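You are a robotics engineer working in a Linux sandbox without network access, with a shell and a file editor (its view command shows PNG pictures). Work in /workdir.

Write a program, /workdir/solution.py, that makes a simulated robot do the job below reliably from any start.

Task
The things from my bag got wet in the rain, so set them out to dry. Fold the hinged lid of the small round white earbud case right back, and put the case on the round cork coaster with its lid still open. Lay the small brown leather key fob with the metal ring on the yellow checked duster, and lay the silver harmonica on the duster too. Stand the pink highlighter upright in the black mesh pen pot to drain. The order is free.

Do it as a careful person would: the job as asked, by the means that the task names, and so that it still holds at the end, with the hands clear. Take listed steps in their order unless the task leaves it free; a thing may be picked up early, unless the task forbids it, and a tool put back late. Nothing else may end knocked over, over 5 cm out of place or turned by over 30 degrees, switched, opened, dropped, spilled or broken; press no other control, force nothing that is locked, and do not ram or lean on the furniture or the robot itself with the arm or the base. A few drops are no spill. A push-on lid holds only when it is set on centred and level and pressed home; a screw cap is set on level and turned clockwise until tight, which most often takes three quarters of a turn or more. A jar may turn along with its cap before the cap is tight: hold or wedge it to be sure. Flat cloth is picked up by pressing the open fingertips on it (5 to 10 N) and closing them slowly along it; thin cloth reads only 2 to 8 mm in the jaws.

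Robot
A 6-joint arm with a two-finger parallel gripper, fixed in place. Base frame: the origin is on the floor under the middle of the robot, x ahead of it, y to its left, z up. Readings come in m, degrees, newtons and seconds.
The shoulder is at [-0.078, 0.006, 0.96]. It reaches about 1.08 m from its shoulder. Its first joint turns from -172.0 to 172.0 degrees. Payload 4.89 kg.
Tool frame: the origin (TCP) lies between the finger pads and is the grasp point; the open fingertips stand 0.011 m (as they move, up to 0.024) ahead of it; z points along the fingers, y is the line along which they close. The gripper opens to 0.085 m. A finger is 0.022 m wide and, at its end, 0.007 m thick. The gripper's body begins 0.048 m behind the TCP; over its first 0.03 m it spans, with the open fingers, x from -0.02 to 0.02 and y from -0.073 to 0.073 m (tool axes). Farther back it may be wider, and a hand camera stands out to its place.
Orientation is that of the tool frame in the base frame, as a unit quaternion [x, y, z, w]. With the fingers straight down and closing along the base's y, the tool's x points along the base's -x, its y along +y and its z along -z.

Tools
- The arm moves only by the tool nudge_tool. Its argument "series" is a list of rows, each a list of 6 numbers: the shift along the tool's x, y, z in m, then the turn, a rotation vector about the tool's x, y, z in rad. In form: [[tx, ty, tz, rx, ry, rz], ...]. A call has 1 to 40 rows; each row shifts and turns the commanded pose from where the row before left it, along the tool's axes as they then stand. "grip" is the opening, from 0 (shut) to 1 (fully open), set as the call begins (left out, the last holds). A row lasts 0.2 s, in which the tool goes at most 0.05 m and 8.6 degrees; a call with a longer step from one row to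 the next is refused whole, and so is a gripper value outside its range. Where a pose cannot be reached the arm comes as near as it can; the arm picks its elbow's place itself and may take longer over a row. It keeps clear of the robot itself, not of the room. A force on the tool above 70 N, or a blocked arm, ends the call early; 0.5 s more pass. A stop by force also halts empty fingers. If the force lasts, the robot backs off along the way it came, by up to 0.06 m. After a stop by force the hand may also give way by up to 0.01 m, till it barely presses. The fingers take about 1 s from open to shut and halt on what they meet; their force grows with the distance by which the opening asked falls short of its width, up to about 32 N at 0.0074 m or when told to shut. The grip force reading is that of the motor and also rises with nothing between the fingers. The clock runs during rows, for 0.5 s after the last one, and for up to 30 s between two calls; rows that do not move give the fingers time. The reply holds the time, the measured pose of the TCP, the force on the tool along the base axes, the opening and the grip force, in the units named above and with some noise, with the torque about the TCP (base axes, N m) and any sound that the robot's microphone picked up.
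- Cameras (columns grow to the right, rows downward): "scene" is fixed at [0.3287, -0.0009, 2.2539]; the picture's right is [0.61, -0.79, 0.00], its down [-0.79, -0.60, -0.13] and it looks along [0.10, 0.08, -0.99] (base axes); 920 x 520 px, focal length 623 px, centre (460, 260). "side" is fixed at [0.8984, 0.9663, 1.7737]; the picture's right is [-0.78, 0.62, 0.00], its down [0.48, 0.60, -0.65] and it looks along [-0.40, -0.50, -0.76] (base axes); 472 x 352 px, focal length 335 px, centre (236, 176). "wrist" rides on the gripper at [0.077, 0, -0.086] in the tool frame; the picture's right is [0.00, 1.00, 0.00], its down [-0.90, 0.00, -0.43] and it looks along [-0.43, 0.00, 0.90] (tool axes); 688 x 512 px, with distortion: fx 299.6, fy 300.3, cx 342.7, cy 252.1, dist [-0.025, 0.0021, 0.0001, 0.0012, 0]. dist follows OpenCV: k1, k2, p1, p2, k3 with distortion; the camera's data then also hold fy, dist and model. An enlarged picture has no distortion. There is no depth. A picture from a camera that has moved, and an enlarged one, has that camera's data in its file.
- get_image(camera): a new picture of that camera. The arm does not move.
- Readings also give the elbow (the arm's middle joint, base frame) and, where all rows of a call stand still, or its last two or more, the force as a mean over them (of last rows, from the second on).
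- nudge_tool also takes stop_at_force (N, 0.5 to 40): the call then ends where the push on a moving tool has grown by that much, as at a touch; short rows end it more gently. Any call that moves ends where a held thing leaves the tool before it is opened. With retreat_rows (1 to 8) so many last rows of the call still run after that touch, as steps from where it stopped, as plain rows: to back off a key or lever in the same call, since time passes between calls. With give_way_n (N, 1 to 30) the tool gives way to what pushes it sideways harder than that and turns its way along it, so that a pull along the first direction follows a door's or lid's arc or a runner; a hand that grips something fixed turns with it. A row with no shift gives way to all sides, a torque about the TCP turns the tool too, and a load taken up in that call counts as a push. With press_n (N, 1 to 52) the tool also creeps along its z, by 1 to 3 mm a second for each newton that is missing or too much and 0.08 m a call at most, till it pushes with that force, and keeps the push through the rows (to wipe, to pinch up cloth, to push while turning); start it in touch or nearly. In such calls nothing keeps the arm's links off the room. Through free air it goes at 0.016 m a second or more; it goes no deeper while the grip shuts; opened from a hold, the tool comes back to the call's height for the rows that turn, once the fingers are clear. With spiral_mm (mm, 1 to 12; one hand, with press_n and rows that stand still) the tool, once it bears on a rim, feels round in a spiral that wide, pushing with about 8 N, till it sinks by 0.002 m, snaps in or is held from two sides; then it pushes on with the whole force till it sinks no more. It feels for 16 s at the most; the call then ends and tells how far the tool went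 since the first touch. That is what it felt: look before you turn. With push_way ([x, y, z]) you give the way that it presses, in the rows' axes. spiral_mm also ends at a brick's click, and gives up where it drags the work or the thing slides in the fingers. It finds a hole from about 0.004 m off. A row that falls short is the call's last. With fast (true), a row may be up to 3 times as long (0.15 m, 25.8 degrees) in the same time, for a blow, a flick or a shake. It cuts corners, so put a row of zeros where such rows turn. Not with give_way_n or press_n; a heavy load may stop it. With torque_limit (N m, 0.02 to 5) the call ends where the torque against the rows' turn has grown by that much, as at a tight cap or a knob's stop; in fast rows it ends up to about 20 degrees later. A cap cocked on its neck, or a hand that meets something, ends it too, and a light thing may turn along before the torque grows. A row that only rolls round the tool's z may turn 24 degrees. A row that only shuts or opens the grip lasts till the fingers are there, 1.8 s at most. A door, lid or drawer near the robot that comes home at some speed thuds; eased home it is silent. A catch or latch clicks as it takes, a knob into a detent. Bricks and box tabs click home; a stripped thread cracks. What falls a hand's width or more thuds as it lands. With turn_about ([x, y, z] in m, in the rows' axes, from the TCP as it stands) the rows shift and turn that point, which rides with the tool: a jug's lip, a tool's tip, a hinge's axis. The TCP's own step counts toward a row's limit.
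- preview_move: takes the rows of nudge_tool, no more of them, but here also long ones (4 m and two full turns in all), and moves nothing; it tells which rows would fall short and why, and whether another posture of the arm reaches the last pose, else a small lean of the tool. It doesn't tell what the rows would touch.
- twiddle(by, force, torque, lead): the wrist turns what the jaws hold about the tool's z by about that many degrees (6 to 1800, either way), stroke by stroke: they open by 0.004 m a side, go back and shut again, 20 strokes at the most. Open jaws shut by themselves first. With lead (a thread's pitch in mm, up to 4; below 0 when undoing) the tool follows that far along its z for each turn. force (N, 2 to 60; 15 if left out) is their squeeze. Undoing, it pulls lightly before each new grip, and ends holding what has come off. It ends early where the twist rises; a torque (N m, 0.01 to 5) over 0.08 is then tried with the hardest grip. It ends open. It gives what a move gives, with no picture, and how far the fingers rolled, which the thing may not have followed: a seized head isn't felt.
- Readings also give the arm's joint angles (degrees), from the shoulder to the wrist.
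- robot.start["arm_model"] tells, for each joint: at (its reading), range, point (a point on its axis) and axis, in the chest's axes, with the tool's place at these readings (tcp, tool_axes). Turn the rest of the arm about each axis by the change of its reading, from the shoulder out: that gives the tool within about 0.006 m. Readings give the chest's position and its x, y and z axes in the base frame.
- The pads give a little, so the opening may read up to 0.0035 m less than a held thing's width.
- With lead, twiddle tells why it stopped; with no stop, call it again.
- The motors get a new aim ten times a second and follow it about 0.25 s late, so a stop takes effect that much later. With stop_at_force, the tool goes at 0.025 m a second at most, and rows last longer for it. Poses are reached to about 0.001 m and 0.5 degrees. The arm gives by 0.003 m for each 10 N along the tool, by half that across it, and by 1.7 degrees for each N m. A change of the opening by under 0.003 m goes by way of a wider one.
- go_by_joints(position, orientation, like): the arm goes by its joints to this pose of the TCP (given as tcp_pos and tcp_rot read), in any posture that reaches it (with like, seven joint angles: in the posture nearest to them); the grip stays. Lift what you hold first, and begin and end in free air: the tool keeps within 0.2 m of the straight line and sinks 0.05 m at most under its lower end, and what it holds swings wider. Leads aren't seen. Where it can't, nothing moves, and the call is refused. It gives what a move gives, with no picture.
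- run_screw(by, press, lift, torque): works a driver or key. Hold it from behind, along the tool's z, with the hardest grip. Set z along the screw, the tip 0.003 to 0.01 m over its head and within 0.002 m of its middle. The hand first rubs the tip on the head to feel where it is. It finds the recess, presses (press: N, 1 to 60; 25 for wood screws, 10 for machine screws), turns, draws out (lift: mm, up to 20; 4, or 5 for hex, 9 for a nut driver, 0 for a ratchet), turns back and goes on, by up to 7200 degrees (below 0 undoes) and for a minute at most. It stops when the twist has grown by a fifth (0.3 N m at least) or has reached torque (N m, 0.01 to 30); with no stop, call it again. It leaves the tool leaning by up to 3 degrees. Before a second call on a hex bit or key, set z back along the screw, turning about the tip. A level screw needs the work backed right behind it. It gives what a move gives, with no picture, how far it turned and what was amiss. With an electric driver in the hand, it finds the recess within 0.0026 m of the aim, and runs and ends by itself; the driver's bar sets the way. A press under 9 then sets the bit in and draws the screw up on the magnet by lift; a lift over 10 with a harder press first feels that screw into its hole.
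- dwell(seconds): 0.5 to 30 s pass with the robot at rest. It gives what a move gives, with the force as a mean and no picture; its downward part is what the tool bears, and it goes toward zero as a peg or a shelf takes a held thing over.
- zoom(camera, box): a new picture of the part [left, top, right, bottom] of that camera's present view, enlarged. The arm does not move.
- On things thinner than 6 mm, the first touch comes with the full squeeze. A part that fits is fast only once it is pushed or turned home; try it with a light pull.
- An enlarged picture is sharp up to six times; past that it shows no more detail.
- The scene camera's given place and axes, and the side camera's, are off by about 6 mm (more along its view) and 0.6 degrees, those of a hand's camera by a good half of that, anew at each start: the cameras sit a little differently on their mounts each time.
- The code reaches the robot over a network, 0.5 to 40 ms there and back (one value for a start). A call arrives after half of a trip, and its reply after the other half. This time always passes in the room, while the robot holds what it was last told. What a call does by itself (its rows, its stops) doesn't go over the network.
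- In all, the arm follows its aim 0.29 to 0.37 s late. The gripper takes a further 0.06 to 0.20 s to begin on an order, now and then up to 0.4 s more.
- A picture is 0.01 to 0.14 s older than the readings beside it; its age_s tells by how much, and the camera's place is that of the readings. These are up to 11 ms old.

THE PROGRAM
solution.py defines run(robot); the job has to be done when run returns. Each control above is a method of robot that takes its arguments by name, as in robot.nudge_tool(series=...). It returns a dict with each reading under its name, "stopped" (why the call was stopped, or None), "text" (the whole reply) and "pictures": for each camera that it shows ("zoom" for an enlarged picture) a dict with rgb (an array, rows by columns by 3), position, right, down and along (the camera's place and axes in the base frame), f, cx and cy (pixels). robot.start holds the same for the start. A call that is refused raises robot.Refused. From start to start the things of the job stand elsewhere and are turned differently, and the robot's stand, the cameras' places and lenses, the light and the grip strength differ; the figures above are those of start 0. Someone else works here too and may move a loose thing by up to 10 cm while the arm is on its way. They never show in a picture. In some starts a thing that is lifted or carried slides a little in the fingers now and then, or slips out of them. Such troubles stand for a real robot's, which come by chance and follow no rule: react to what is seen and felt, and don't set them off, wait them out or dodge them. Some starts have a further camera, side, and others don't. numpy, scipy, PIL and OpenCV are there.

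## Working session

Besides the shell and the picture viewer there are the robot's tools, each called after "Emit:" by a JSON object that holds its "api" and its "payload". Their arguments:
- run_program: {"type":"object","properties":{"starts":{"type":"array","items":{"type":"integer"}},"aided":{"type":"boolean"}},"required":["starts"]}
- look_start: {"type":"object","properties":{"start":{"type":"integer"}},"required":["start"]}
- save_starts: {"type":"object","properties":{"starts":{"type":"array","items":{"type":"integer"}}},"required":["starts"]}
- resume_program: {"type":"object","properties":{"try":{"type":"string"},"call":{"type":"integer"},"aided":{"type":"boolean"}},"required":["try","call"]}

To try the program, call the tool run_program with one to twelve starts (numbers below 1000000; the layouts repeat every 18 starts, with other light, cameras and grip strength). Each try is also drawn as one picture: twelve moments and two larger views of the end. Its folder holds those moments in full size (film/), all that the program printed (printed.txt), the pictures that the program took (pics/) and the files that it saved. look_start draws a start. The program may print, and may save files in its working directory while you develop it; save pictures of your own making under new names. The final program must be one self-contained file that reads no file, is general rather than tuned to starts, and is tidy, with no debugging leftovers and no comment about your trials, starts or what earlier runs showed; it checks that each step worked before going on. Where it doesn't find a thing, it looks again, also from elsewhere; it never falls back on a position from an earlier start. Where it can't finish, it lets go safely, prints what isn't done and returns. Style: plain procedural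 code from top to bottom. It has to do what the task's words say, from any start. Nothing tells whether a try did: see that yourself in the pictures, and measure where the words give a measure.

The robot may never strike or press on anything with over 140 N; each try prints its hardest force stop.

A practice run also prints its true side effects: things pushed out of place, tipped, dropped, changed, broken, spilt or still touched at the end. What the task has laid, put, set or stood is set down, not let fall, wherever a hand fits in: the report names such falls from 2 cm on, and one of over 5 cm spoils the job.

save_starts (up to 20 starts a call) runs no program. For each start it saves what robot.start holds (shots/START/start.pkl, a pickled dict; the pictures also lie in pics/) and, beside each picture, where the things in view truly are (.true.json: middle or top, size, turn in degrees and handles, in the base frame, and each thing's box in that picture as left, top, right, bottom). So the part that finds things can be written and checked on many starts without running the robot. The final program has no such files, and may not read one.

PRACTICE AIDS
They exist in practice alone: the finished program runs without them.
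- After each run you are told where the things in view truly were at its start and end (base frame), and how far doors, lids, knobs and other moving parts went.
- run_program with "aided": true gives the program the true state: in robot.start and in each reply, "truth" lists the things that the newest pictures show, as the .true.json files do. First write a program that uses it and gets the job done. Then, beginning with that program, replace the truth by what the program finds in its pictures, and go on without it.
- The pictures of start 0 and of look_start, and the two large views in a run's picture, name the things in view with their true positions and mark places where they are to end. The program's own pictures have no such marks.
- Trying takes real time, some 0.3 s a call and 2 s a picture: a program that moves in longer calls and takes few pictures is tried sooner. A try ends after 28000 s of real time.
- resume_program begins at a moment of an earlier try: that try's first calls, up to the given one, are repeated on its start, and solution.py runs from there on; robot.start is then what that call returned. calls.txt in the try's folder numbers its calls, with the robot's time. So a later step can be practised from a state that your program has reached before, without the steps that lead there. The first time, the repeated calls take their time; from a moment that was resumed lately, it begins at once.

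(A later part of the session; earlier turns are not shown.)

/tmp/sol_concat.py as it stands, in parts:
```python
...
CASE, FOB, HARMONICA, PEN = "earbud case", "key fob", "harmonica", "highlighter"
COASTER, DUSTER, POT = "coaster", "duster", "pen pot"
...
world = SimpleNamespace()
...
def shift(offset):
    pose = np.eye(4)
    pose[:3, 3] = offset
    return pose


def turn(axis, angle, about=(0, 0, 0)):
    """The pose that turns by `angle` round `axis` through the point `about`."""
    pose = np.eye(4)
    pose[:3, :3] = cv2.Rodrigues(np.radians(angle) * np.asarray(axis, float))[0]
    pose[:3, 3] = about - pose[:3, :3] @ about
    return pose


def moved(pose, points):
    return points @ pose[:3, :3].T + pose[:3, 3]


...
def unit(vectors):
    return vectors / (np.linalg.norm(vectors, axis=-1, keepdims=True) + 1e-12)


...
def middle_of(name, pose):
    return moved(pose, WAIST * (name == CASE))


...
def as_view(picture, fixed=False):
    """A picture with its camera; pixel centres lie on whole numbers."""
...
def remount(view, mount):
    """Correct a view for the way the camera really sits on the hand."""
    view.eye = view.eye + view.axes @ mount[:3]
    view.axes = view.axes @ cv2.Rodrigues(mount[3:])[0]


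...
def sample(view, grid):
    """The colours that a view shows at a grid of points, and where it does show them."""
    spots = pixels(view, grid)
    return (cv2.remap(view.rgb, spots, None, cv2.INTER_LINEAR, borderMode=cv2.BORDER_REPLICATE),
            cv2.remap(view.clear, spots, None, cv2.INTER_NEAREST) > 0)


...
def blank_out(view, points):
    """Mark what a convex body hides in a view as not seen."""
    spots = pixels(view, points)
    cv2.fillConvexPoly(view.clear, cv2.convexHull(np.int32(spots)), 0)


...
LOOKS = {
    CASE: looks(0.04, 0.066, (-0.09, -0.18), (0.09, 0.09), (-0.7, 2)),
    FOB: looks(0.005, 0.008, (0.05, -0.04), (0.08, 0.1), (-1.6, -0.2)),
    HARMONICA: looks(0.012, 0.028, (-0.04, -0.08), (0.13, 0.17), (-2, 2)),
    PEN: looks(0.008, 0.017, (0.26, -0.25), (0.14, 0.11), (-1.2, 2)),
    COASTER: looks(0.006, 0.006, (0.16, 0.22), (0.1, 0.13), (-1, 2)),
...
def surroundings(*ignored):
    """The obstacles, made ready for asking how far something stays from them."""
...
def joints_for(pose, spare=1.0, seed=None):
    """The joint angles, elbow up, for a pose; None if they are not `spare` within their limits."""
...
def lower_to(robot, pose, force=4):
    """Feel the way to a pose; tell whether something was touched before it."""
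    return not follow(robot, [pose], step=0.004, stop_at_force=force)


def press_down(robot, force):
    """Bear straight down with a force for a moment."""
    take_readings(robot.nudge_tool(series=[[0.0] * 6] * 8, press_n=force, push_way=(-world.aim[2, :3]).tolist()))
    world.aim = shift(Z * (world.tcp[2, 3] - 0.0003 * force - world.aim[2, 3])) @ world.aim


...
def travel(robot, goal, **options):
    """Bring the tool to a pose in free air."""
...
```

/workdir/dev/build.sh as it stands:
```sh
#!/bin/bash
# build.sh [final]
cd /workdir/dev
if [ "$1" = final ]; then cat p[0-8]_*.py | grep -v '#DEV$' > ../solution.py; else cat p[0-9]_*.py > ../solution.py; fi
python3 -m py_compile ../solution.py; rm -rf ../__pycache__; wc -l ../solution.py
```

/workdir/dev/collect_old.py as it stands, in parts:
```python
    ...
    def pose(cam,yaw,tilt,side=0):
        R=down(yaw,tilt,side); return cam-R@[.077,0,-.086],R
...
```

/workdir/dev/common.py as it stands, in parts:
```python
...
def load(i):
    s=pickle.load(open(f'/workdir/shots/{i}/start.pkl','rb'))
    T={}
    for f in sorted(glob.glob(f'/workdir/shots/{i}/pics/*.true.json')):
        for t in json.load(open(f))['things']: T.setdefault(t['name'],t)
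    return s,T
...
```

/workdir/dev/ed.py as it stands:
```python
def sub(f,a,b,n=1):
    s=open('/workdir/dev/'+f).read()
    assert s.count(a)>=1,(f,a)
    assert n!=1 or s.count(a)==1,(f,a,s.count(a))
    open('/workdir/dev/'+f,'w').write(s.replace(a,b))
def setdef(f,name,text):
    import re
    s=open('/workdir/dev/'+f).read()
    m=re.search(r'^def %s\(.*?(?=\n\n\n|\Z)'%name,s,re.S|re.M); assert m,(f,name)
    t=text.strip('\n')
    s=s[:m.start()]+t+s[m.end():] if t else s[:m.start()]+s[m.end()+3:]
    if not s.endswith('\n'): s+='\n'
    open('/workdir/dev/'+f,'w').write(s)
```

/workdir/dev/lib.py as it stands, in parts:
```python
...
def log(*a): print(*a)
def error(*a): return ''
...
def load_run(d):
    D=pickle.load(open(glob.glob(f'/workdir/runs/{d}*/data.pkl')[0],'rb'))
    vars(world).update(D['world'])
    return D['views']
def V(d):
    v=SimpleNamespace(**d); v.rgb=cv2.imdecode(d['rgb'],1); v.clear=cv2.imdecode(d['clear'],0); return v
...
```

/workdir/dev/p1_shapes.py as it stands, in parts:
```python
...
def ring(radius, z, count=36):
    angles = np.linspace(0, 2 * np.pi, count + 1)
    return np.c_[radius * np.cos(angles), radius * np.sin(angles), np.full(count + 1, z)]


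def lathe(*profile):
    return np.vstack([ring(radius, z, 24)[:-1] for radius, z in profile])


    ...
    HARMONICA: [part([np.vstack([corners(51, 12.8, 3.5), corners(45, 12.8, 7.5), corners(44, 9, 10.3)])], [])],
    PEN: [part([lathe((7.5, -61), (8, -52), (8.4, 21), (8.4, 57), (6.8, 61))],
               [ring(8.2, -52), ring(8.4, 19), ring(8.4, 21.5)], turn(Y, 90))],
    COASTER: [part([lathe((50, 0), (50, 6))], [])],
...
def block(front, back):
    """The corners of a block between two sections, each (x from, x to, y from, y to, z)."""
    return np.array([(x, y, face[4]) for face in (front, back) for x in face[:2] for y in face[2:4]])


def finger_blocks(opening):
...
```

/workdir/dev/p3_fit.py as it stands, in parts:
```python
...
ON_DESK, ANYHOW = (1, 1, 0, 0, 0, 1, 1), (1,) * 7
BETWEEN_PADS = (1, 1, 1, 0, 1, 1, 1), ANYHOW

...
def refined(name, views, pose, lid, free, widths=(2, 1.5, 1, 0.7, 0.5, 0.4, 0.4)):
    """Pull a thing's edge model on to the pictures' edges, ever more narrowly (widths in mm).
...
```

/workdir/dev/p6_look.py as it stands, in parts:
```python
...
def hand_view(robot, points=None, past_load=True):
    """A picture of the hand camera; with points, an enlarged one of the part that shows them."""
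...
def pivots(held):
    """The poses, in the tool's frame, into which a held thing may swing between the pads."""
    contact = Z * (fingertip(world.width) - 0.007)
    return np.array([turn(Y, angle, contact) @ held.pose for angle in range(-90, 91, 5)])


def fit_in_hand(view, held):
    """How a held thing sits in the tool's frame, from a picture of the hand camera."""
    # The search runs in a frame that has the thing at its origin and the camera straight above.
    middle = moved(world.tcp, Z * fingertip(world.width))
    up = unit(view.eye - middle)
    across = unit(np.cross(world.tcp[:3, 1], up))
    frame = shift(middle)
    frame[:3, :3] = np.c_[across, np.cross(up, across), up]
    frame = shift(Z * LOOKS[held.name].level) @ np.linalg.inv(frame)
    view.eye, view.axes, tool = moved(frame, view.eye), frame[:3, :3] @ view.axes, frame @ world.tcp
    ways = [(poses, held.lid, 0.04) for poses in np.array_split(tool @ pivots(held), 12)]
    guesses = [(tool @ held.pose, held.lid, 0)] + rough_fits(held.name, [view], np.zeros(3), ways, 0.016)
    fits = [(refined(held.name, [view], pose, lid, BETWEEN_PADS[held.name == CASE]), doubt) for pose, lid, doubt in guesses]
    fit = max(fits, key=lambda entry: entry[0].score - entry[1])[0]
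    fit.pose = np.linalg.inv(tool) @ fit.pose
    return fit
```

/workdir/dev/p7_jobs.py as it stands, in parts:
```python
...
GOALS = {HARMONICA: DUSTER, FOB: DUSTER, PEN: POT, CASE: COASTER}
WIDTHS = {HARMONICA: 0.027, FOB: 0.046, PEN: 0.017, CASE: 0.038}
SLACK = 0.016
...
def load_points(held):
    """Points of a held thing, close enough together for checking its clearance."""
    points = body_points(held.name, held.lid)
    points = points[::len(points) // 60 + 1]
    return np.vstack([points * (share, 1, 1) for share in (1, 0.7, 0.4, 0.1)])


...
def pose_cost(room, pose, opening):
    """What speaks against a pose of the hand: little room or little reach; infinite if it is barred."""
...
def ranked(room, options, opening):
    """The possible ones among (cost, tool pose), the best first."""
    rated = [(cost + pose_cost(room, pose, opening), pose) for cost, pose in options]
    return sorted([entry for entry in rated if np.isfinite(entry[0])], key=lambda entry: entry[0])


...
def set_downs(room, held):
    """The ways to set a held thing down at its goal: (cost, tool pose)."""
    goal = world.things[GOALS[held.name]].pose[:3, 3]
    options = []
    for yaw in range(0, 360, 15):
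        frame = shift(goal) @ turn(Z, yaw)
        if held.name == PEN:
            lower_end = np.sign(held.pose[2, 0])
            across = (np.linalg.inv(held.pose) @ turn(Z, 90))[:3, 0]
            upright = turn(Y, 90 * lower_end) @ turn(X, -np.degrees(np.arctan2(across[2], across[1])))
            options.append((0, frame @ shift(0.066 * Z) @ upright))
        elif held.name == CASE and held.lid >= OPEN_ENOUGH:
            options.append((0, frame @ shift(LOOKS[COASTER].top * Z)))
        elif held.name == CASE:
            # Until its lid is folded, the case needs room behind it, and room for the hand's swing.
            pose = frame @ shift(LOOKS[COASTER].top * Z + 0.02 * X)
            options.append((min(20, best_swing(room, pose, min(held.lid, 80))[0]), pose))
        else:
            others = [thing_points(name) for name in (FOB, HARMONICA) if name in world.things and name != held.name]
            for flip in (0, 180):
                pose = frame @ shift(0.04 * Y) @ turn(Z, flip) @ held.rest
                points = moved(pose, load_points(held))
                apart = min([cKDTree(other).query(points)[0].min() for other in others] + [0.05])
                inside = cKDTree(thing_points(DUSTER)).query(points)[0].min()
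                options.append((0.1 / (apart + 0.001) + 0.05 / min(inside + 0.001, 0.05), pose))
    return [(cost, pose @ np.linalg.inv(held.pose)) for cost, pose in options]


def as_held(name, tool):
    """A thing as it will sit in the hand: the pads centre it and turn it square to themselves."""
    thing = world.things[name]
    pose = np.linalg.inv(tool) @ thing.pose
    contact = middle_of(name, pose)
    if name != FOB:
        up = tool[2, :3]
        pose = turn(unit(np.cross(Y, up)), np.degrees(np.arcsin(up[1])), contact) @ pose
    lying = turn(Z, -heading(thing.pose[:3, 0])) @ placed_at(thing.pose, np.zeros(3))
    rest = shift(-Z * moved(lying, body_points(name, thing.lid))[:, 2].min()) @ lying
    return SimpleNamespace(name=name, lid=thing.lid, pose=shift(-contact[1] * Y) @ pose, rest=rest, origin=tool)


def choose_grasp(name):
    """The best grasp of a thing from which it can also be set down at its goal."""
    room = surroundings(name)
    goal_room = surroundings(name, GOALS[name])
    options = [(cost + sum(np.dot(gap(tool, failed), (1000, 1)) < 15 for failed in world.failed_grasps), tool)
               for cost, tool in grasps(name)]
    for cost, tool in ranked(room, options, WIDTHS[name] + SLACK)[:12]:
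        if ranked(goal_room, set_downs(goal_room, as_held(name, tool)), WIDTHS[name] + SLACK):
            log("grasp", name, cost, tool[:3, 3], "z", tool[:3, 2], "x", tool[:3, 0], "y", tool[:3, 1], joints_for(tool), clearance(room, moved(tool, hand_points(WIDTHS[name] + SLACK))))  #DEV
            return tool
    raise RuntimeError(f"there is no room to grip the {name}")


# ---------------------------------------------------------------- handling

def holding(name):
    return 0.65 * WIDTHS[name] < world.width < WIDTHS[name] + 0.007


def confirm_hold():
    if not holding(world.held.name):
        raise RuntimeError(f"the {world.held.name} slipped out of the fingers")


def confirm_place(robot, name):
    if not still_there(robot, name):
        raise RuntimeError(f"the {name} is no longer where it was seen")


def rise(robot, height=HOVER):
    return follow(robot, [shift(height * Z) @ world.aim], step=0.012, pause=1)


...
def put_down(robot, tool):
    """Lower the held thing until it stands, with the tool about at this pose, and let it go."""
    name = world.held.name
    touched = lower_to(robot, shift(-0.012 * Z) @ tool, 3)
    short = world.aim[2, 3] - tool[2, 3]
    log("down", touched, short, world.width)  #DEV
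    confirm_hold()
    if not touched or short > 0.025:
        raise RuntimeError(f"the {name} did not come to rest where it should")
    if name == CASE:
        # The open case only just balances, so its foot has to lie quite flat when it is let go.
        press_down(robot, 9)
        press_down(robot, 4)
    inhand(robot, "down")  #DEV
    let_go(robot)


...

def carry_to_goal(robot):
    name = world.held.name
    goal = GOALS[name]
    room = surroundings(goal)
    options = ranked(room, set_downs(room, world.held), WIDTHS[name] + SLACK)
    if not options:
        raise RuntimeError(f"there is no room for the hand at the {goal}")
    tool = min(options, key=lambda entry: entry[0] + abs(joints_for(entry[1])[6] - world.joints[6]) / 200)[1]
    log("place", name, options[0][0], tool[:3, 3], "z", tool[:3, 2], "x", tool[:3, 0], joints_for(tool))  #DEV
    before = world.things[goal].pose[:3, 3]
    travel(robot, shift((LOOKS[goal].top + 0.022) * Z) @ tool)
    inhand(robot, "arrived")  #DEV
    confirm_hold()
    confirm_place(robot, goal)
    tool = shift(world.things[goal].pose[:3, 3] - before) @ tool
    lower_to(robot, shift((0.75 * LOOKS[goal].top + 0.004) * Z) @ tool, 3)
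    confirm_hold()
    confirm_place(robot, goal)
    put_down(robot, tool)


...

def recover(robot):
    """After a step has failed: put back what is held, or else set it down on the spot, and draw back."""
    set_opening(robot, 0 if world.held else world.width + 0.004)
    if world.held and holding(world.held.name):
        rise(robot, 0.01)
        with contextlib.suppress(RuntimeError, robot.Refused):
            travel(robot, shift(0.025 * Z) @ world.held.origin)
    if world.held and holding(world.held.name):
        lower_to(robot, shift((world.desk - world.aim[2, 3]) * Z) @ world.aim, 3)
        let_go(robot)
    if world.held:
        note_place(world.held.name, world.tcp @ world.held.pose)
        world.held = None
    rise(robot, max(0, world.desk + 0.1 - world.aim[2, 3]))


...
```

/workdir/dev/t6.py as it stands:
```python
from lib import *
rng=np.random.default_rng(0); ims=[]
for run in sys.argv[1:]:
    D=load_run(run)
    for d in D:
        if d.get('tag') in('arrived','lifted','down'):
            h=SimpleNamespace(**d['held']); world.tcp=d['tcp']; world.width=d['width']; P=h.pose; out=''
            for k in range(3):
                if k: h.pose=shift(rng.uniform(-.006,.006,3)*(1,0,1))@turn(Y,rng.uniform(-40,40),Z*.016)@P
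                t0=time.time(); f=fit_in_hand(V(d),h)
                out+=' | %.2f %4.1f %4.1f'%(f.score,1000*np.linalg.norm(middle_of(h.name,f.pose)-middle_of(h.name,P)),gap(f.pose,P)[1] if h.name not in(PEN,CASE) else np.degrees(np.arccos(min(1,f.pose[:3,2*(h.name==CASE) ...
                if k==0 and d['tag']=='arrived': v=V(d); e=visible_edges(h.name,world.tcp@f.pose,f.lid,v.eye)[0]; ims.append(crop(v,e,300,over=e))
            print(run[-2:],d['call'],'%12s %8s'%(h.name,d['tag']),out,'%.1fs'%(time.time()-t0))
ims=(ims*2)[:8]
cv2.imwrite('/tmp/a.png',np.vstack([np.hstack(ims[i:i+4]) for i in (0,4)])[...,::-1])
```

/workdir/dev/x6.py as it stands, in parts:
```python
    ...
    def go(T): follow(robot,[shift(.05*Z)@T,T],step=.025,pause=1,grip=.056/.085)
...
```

View /tmp/a.png

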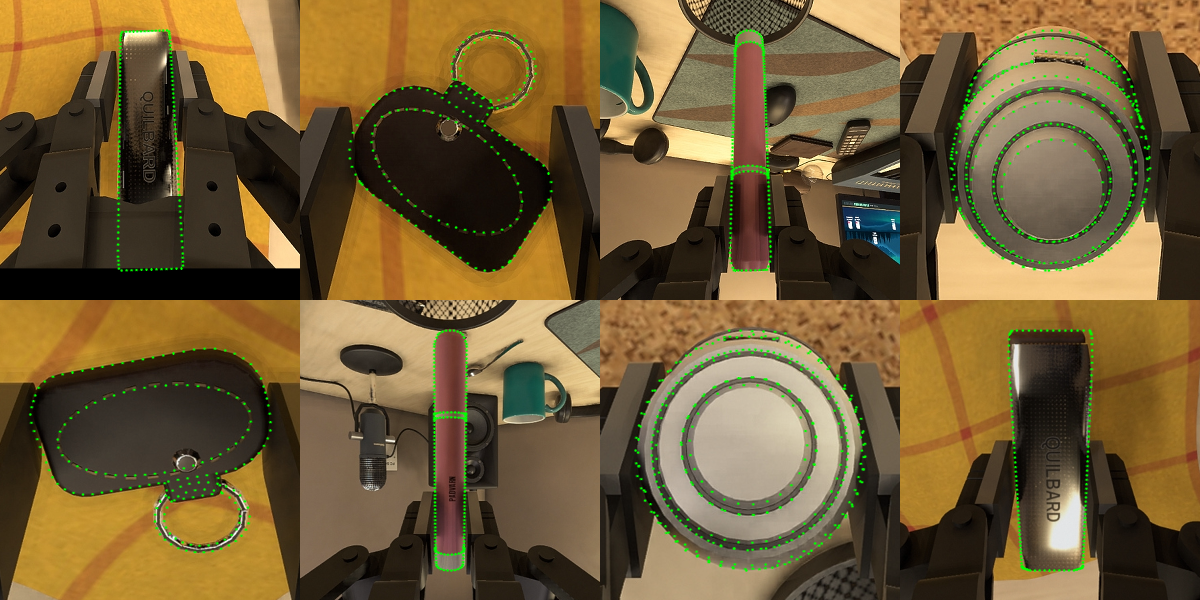

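```bash
cd /workdir/dev && cat > t7.py <<'E'
from lib import *
ims=[]
for run in ('007_start36','007_start38','007_start39','007_start40','007_start41'):
    D=load_run(run)
    for d in D:
        if d.get('tag') in('lifted',) and d['held']['name']==PEN:
            v=V(d); P=d['tcp']@d['held']['pose']; P=refined(PEN,[v],P,0,(1,1,0,0,0,1,0)).pose
            x=np.arange(-66,66,.1)/1000; c=P[:3,3]+x[:,None]*P[:3,0]; a=unit(np.cross(P[:3,0],c-v.eye)); y=np.arange(-11,11,.1)/1000
            im=sample(v,c[None]+y[:,None,None]*a[None])[0].copy()
            g=np.abs(cv2.Sobel(cv2.GaussianBlur(np.log(np.float32(im)+30),(0,0),1),-1,0,1)).sum(2)
            print(run,[ '%d:%.2f'%(k,(g[170:,i-20:i+20].mean(1).argmax()+170-g[:50,i-20:i+20].mean(1).argmax())/20) for k in (-57,-48,-35,-20,-5,10,17,53) for i in [660+10*k]])
            im[::6,60::100]=(0,255,0); ims.append(im)
cv2.imwrite('/tmp/a.png',np.vstack(ims[:3])[...,::-1])
E
python3 t7.py
```

```text
007_start36 ['-57:8.90', '-48:9.55', '-35:9.00', '-20:8.65', '-5:7.85', '10:7.95', '17:8.10', '53:8.40']
007_start38 ['-57:7.20', '-48:7.70', '-35:7.70', '-20:7.60', '-5:7.75', '10:7.90', '17:8.10', '53:8.65']
007_start39 ['-57:7.30', '-48:7.70', '-35:7.90', '-20:7.95', '-5:7.85', '10:7.55', '17:8.15', '53:8.65']
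007_start40 ['-57:7.95', '-48:7.75', '-35:7.75', '-20:7.85', '-5:7.90', '10:7.65', '17:8.25', '53:8.70']
007_start41 ['-57:8.60', '-48:8.00', '-35:7.65', '-20:7.60', '-5:7.75', '10:7.95', '17:8.15', '53:8.40']
```

View /tmp/a.png

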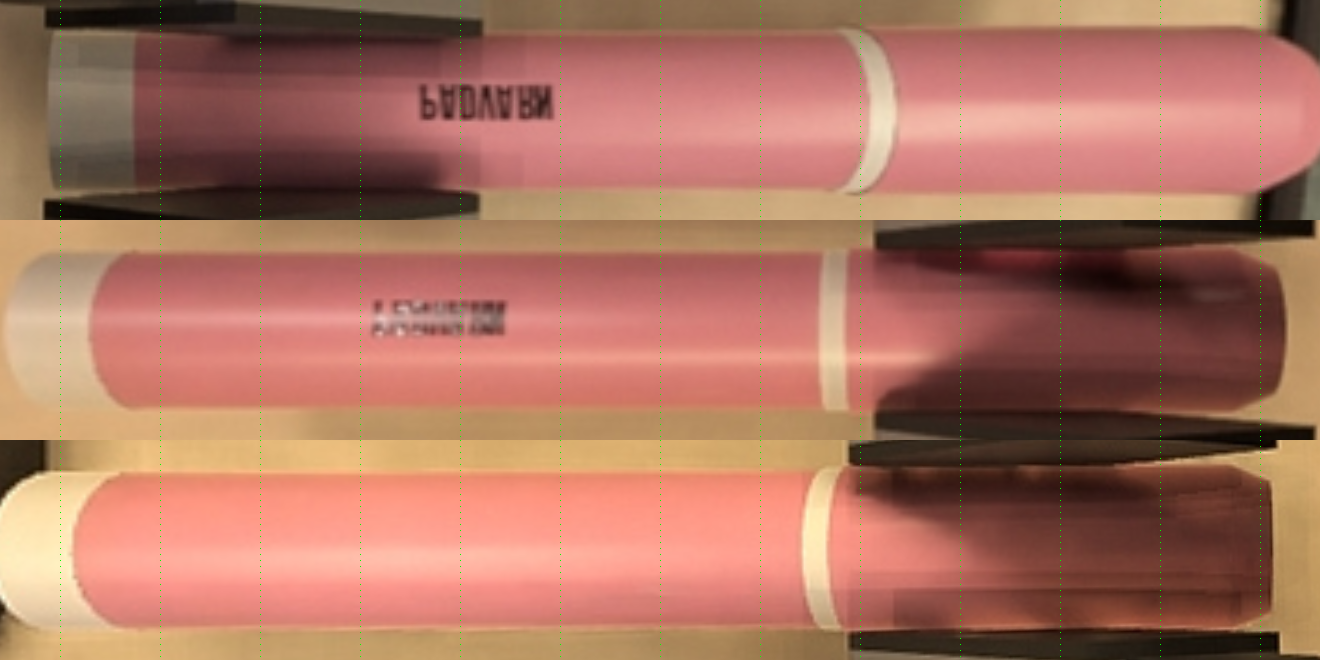

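```bash
cd /workdir/dev && cat > e1.py <<'E'
from ed import *
sub('p1_shapes.py','''[lathe((7.5, -61), (8, -52), (8.4, 21), (8.4, 57), (6.8, 61))],
               [ring(8.2, -52), ring(8.4, 19), ring(8.4, 21.5)]''','''[lathe((7.75, -61), (7.75, 19)), lathe((8.1, 17), (8.35, 19.7), (8.35, 57), (6.9, 61))],
               [ring(7.8, -52.5), ring(8.1, 17), ring(8.35, 19.7)]''')
sub('p3_fit.py','BETWEEN_PADS = (1, 1, 1, 0, 1, 1, 1), ANYHOW','IN_HAND = {PEN: (1, 1, 1, 0, 1, 1, 0), CASE: (1, 1, 1, 1, 1, 1, 0)}')
sub('p6_look.py','BETWEEN_PADS[held.name == CASE]','IN_HAND[held.name]')
sub('t6.py',"in('arrived','lifted','down'):","in('arrived','lifted','down') and d['held']['name'] in IN_HAND:")
E
python3 e1.py; python3 t6.py 007_start36 007_start38 007_start39 007_start40 007_start41 | sort -k3,3 -s
cat > t8.py <<'E'
from lib import *
import json,re
load_run('007_start40')
for run in sys.argv[1:]:
    p=glob.glob(f'../runs/{run}*')[0]
    L=[l for l in open(p+'/log.txt') if re.search(r' t \d+ l ',l)]
    fs=sorted(glob.glob(p+'/pics/*wrist*.png'),key=lambda f:int(re.findall(r'\d+',f)[-1]))[-len(L):]
    for i,(l,f) in enumerate(zip(L,fs)):
        if ' V' in l and ' l 10' in l and 'l 10.' not in l:
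            j=json.load(open(f[:-4]+'.json')); j['rgb']=cv2.imread(f)[...,::-1]; v=as_view(j)
            C=lambda v:np.block([[v.axes,v.eye[:,None]],[np.zeros(3),1]])
            world.tcp=C(v)@np.linalg.inv(C(world.camera))@world.camera_tcp; remount(v,world.mount); world.width=.036
            for piece in finger_blocks(.036): blank_out(v,moved(world.tcp,piece))
            h=SimpleNamespace(name=CASE,lid=105,pose=np.linalg.inv(world.tcp)@shift([.351,.460,.756])@turn(Z,-90))
            fit=fit_in_hand(v,h); P=world.tcp@fit.pose
            print(' '.join(l.split()[2:7]),'%.2f back %.1f side %.1f z %.1f'%(fit.score,*np.degrees(P[2,:2]),P[2,3]*1000-756),'FELL' if int(L[i+1].split()[4])>9 else '',end=' ;  ' if i%2 else '\n')
E
python3 t8.py 016
```

```text
36 309  earbud case   lifted  | 0.81  3.6  1.9 | 0.81  3.6  1.9 | 0.81  3.6  1.9 0.6s
36 312  earbud case  arrived  | 0.80  4.0  1.9 | 0.80  4.0  1.9 | 0.80  4.0  1.9 0.6s
36 315  earbud case     down  | 0.81  3.7  2.0 | 0.81  3.7  2.0 | 0.81  3.7  2.0 0.6s
38 696  earbud case   lifted  | 0.77  0.8  0.4 | 0.77  0.8  0.4 | 0.77  0.8  0.4 0.5s
38 699  earbud case  arrived  | 0.79  1.3  1.1 | 0.79  1.4  1.3 | 0.79  1.3  1.1 0.6s
38 702  earbud case     down  | 0.79  1.4  0.6 | 0.78  1.4  0.5 | 0.79  1.4  0.6 0.5s
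39 356  earbud case   lifted  | 0.76  1.0  0.6 | 0.76  0.7  4.6 | 0.76  1.0  0.6 0.6s
39 359  earbud case  arrived  | 0.80  1.2  1.0 | 0.79  0.9  4.2 | 0.79  1.1  6.8 0.6s
39 362  earbud case     down  | 0.79  1.1  1.0 | 0.79  1.1  2.4 | 0.79  1.1  1.0 0.6s
40 310  earbud case   lifted  | 0.73  0.3  0.2 | 0.73  0.3  0.2 | 0.73  0.3  0.2 0.5s
40 313  earbud case  arrived  | 0.70  0.9  0.4 | 0.70  0.9  0.4 | 0.71  0.9  0.6 0.5s
40 316  earbud case     down  | 0.73  0.7  0.9 | 0.74  0.6  0.4 | 0.73  0.6  0.4 0.5s
41 540  earbud case   lifted  | 0.83  1.4  1.5 | 0.83  1.3  1.6 | 0.84  1.3  1.5 0.6s
41 543  earbud case  arrived  | 0.84  1.9  0.3 | 0.84  1.9  0.3 | 0.84  1.9  0.3 0.6s
41 546  earbud case     down  | 0.84  2.0  0.2 | 0.84  1.9  0.2 | 0.84  2.1  1.8 0.6s
36 276  highlighter   lifted  | 0.71  1.7  1.8 | 0.71  1.7  1.8 | 0.71  1.7  1.8 0.3s
36 279  highlighter  arrived  | 0.72  1.4  2.3 | 0.72  1.4  2.3 | 0.74  1.4  2.3 0.3s
36 282  highlighter     down  | 0.47  2.8  4.3 | 0.51 51.5 67.4 | 0.49 41.5 71.3 0.3s
38 470  highlighter   lifted  | 0.74  0.8  1.0 | 0.74  0.8  1.0 | 0.74  0.8  1.0 0.3s
38 473  highlighter  arrived  | 0.65  2.3  4.1 | 0.65  2.3  4.1 | 0.65  2.3  4.1 0.3s
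39 323  highlighter   lifted  | 0.77  0.6  1.4 | 0.77  0.6  1.4 | 0.77  0.6  1.4 0.3s
39 326  highlighter  arrived  | 0.74  1.6  1.3 | 0.74  1.6  1.3 | 0.70  2.7  6.8 0.3s
39 329  highlighter     down  | 0.63 44.6 69.4 | 0.48 25.4 35.5 | 0.61 47.0 69.4 0.3s
40 277  highlighter   lifted  | 0.77  0.8  1.3 | 0.77  0.8  1.3 | 0.77  0.8  1.3 0.3s
40 280  highlighter  arrived  | 0.74  1.3  1.2 | 0.74  1.3  1.2 | 0.74  1.3  1.2 0.3s
40 283  highlighter     down  | 0.52  1.3  2.8 | 0.54  6.2 13.2 | 0.56 40.3 78.8 0.3s
41 347  highlighter   lifted  | 0.71  1.0  1.3 | 0.71  1.0  1.3 | 0.71  1.0  1.3 0.3s
41 350  highlighter  arrived  | 0.72  0.6  1.0 | 0.72  0.6  1.0 | 0.72  0.6  1.0 0.3s
41 353  highlighter     down  | 0.56  2.4  3.1 | 0.66 55.8 108.5 | 0.59 56.3 108.4 0.3s
V0 0 -2 t 3 0.76 back 1.3 side 1.6 z -1.2 FELL ;  V1 1 -2 t 0 0.68 back -1.5 side -0.4 z -2.1  ;  V2 0 1 t 0 0.72 back -1.3 side -0.6 z -1.6 
V0 1 -1 t 1 0.72 back -0.4 side -0.6 z -1.6  ;  V1 -1 2 t 0 0.71 back -1.0 side -0.5 z -1.6 
V2 -2 1 t 1 0.65 back -0.5 side -1.3 z -1.6  ;  V0 2 -2 t 2 0.70 back -0.6 side 1.1 z -1.5 FELL
V1 1 -2 t 0 0.65 back -1.5 side -0.7 z -2.1 FELL
V2 1 -0 t 0 0.70 back -1.1 side -0.7 z -2.1 
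V0 1 -1 t 1 0.71 back -1.1 side -0.1 z -2.1  ;  V1 -1 2 t 0 0.63 back -1.3 side -1.1 z -2.8 FELL
V2 0 -2 t 0 0.67 back -0.8 side -0.6 z -2.1 FELL
V0 0 3 t 0 0.68 back -1.1 side -0.6 z -1.5 
V1 2 1 t 0 0.66 back -1.4 side -0.4 z -2.2  ;  
```

```bash
cd /workdir/dev && cat > e1.py <<'E'
from ed import *
f='p7_jobs.py'
sub('p6_look.py','''    fits = [(refined(held.name, [view], pose, lid, IN_HAND[held.name]), doubt) for pose, lid, doubt in guesses]
''','''    fits = [(refined(held.name, [view], pose, lid, IN_HAND[held.name]), doubt) for pose, lid, doubt in guesses]
''')
sub(f,'''def rise(robot''','''def sits_as_before(robot):
    """Check that the held thing has not slid in the fingers; if it has, note how it now sits."""
    confirm_hold()
    held = world.held
    if held.name not in IN_HAND:
        return True
    swept = np.vstack([moved(pose, load_points(held)) for pose in world.tcp @ pivots(held)])
    fit = fit_in_hand(hand_view(robot, swept, past_load=False), held)
    change = np.linalg.inv(held.pose) @ fit.pose
    axis = X if held.name == PEN else Z
    tilt = np.degrees(np.arccos(min(1, axis @ change[:3, :3] @ axis)))
    slide = np.linalg.norm(middle_of(held.name, fit.pose) - middle_of(held.name, held.pose))
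    log("sits", held.name, fit.score, "tilt", tilt, "slide", slide, "SLID" * int(tilt > 6 or slide > .005), error(held.name, SimpleNamespace(pose=world.tcp @ held.pose)))  #DEV
    if fit.score < 0.58:
        return False
    if tilt > 6 or slide > 0.005:
        held.pose = fit.pose
        return False
    return True


def rise(robot''')
sub(f,'''    if name == CASE:
        # The open case only just balances, so its foot has to lie quite flat when it is let go.
        press_down(robot, 9)
        press_down(robot, 4)
''','''    if name == CASE and sits_as_before(robot):
        # The open case only just balances, so its foot has to lie quite flat when it is let go.
        press_down(robot, 12)
        press_down(robot, 2)
''')
sub(f,'options.append((0, frame @ shift(LOOKS[COASTER].top * Z)))','options.append((0, frame @ shift(LOOKS[COASTER].top * Z) @ turn(Y, 1)))')
setdef(f,'carry_to_goal','''
def carry_to_goal(robot):
    goal = GOALS[world.held.name]
    sits_as_before(robot)
    for _ in range(3):
        tool, seen_at = choose_set_down(world.held), world.things[goal].pose[:3, 3]
        travel(robot, shift((LOOKS[goal].top + 0.022) * Z) @ tool)
        if sits_as_before(robot):
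            break
    confirm_place(robot, goal)
    tool = shift(world.things[goal].pose[:3, 3] - seen_at) @ tool
    lower_to(robot, shift((0.75 * LOOKS[goal].top + 0.004) * Z) @ tool, 3)
    confirm_hold()
    confirm_place(robot, goal)
    put_down(robot, tool)
''')
sub(f,'''    raise RuntimeError(f"there is no room to grip the {name}")
''','''    raise RuntimeError(f"there is no room to grip the {name}")


def choose_set_down(held):
    """The best tool pose for setting the held thing down at its goal."""
    room = surroundings(GOALS[held.name])
    options = ranked(room, set_downs(room, held), WIDTHS[held.name] + SLACK)
    if not options:
        raise RuntimeError(f"there is no room for the hand at the {GOALS[held.name]}")
    tool = min(options, key=lambda entry: entry[0] + abs(joints_for(entry[1])[6] - world.joints[6]) / 200)[1]
    log("place", held.name, options[0][0], tool[:3, 3], "z", tool[:3, 2], "x", tool[:3, 0], joints_for(tool))  #DEV
    return tool
''')
sub(f,'''    return SimpleNamespace(name=name, lid=thing.lid, pose=shift(-contact[1] * Y) @ pose, rest=rest, origin=tool)''','''    return SimpleNamespace(name=name, lid=thing.lid, pose=shift(-contact[1] * Y) @ pose, rest=rest,
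                           origin=thing.pose, grasp=tool)''')
sub(f,'''def recover(robot):''','''def take_back(robot):
    """Bring the held thing over the place that it came from, lying as it did there if the hand can."""
    held = world.held
    tool = held.origin @ np.linalg.inv(held.pose)
    if not np.isfinite(pose_cost(surroundings(), tool, WIDTHS[held.name] + SLACK)):
        tool = held.grasp
    lowest = moved(tool @ held.pose, load_points(held))[:, 2].min()
    rise(robot, 0.01)
    travel(robot, shift((world.desk + 0.025 - lowest) * Z) @ tool)


def recover(robot):''')
sub(f,'''        rise(robot, 0.01)
        with contextlib.suppress(RuntimeError, robot.Refused):
            travel(robot, shift(0.025 * Z) @ world.held.origin)
''','''        with contextlib.suppress(RuntimeError, robot.Refused):
            take_back(robot)
''')
E
python3 e1.py; ./build.sh; cat > rep.py <<'E'
import sys,glob,re
for pat in sys.argv[1:]:
  for f in sorted(glob.glob(f'/workdir/runs/{pat}*/log.txt')):
    print('==',f.split('/')[-2]); L=open(f).read().split('\n')
    print('  grasps',''.join(l.split()[3][0].upper() if 'highl' not in l else 'P' for l in L if re.match(r'#\S+ \S+ grasp ',l)),'swings',sum(' swing ' in l for l in L),'spots',sum(' spot ' in l for l in L), [l.split(' {')[0] for l in L if ' cpu ' in l])
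    for l in L:
        if re.search('TROUBLE|SLID|SOUND|preview|Error',l) or ('MOVED' in l and 'earbud' not in l) or (' short ' in l and 'as much as was asked' not in l): print('  ',l[:170])
E
```

```text
1588 ../solution.py
```

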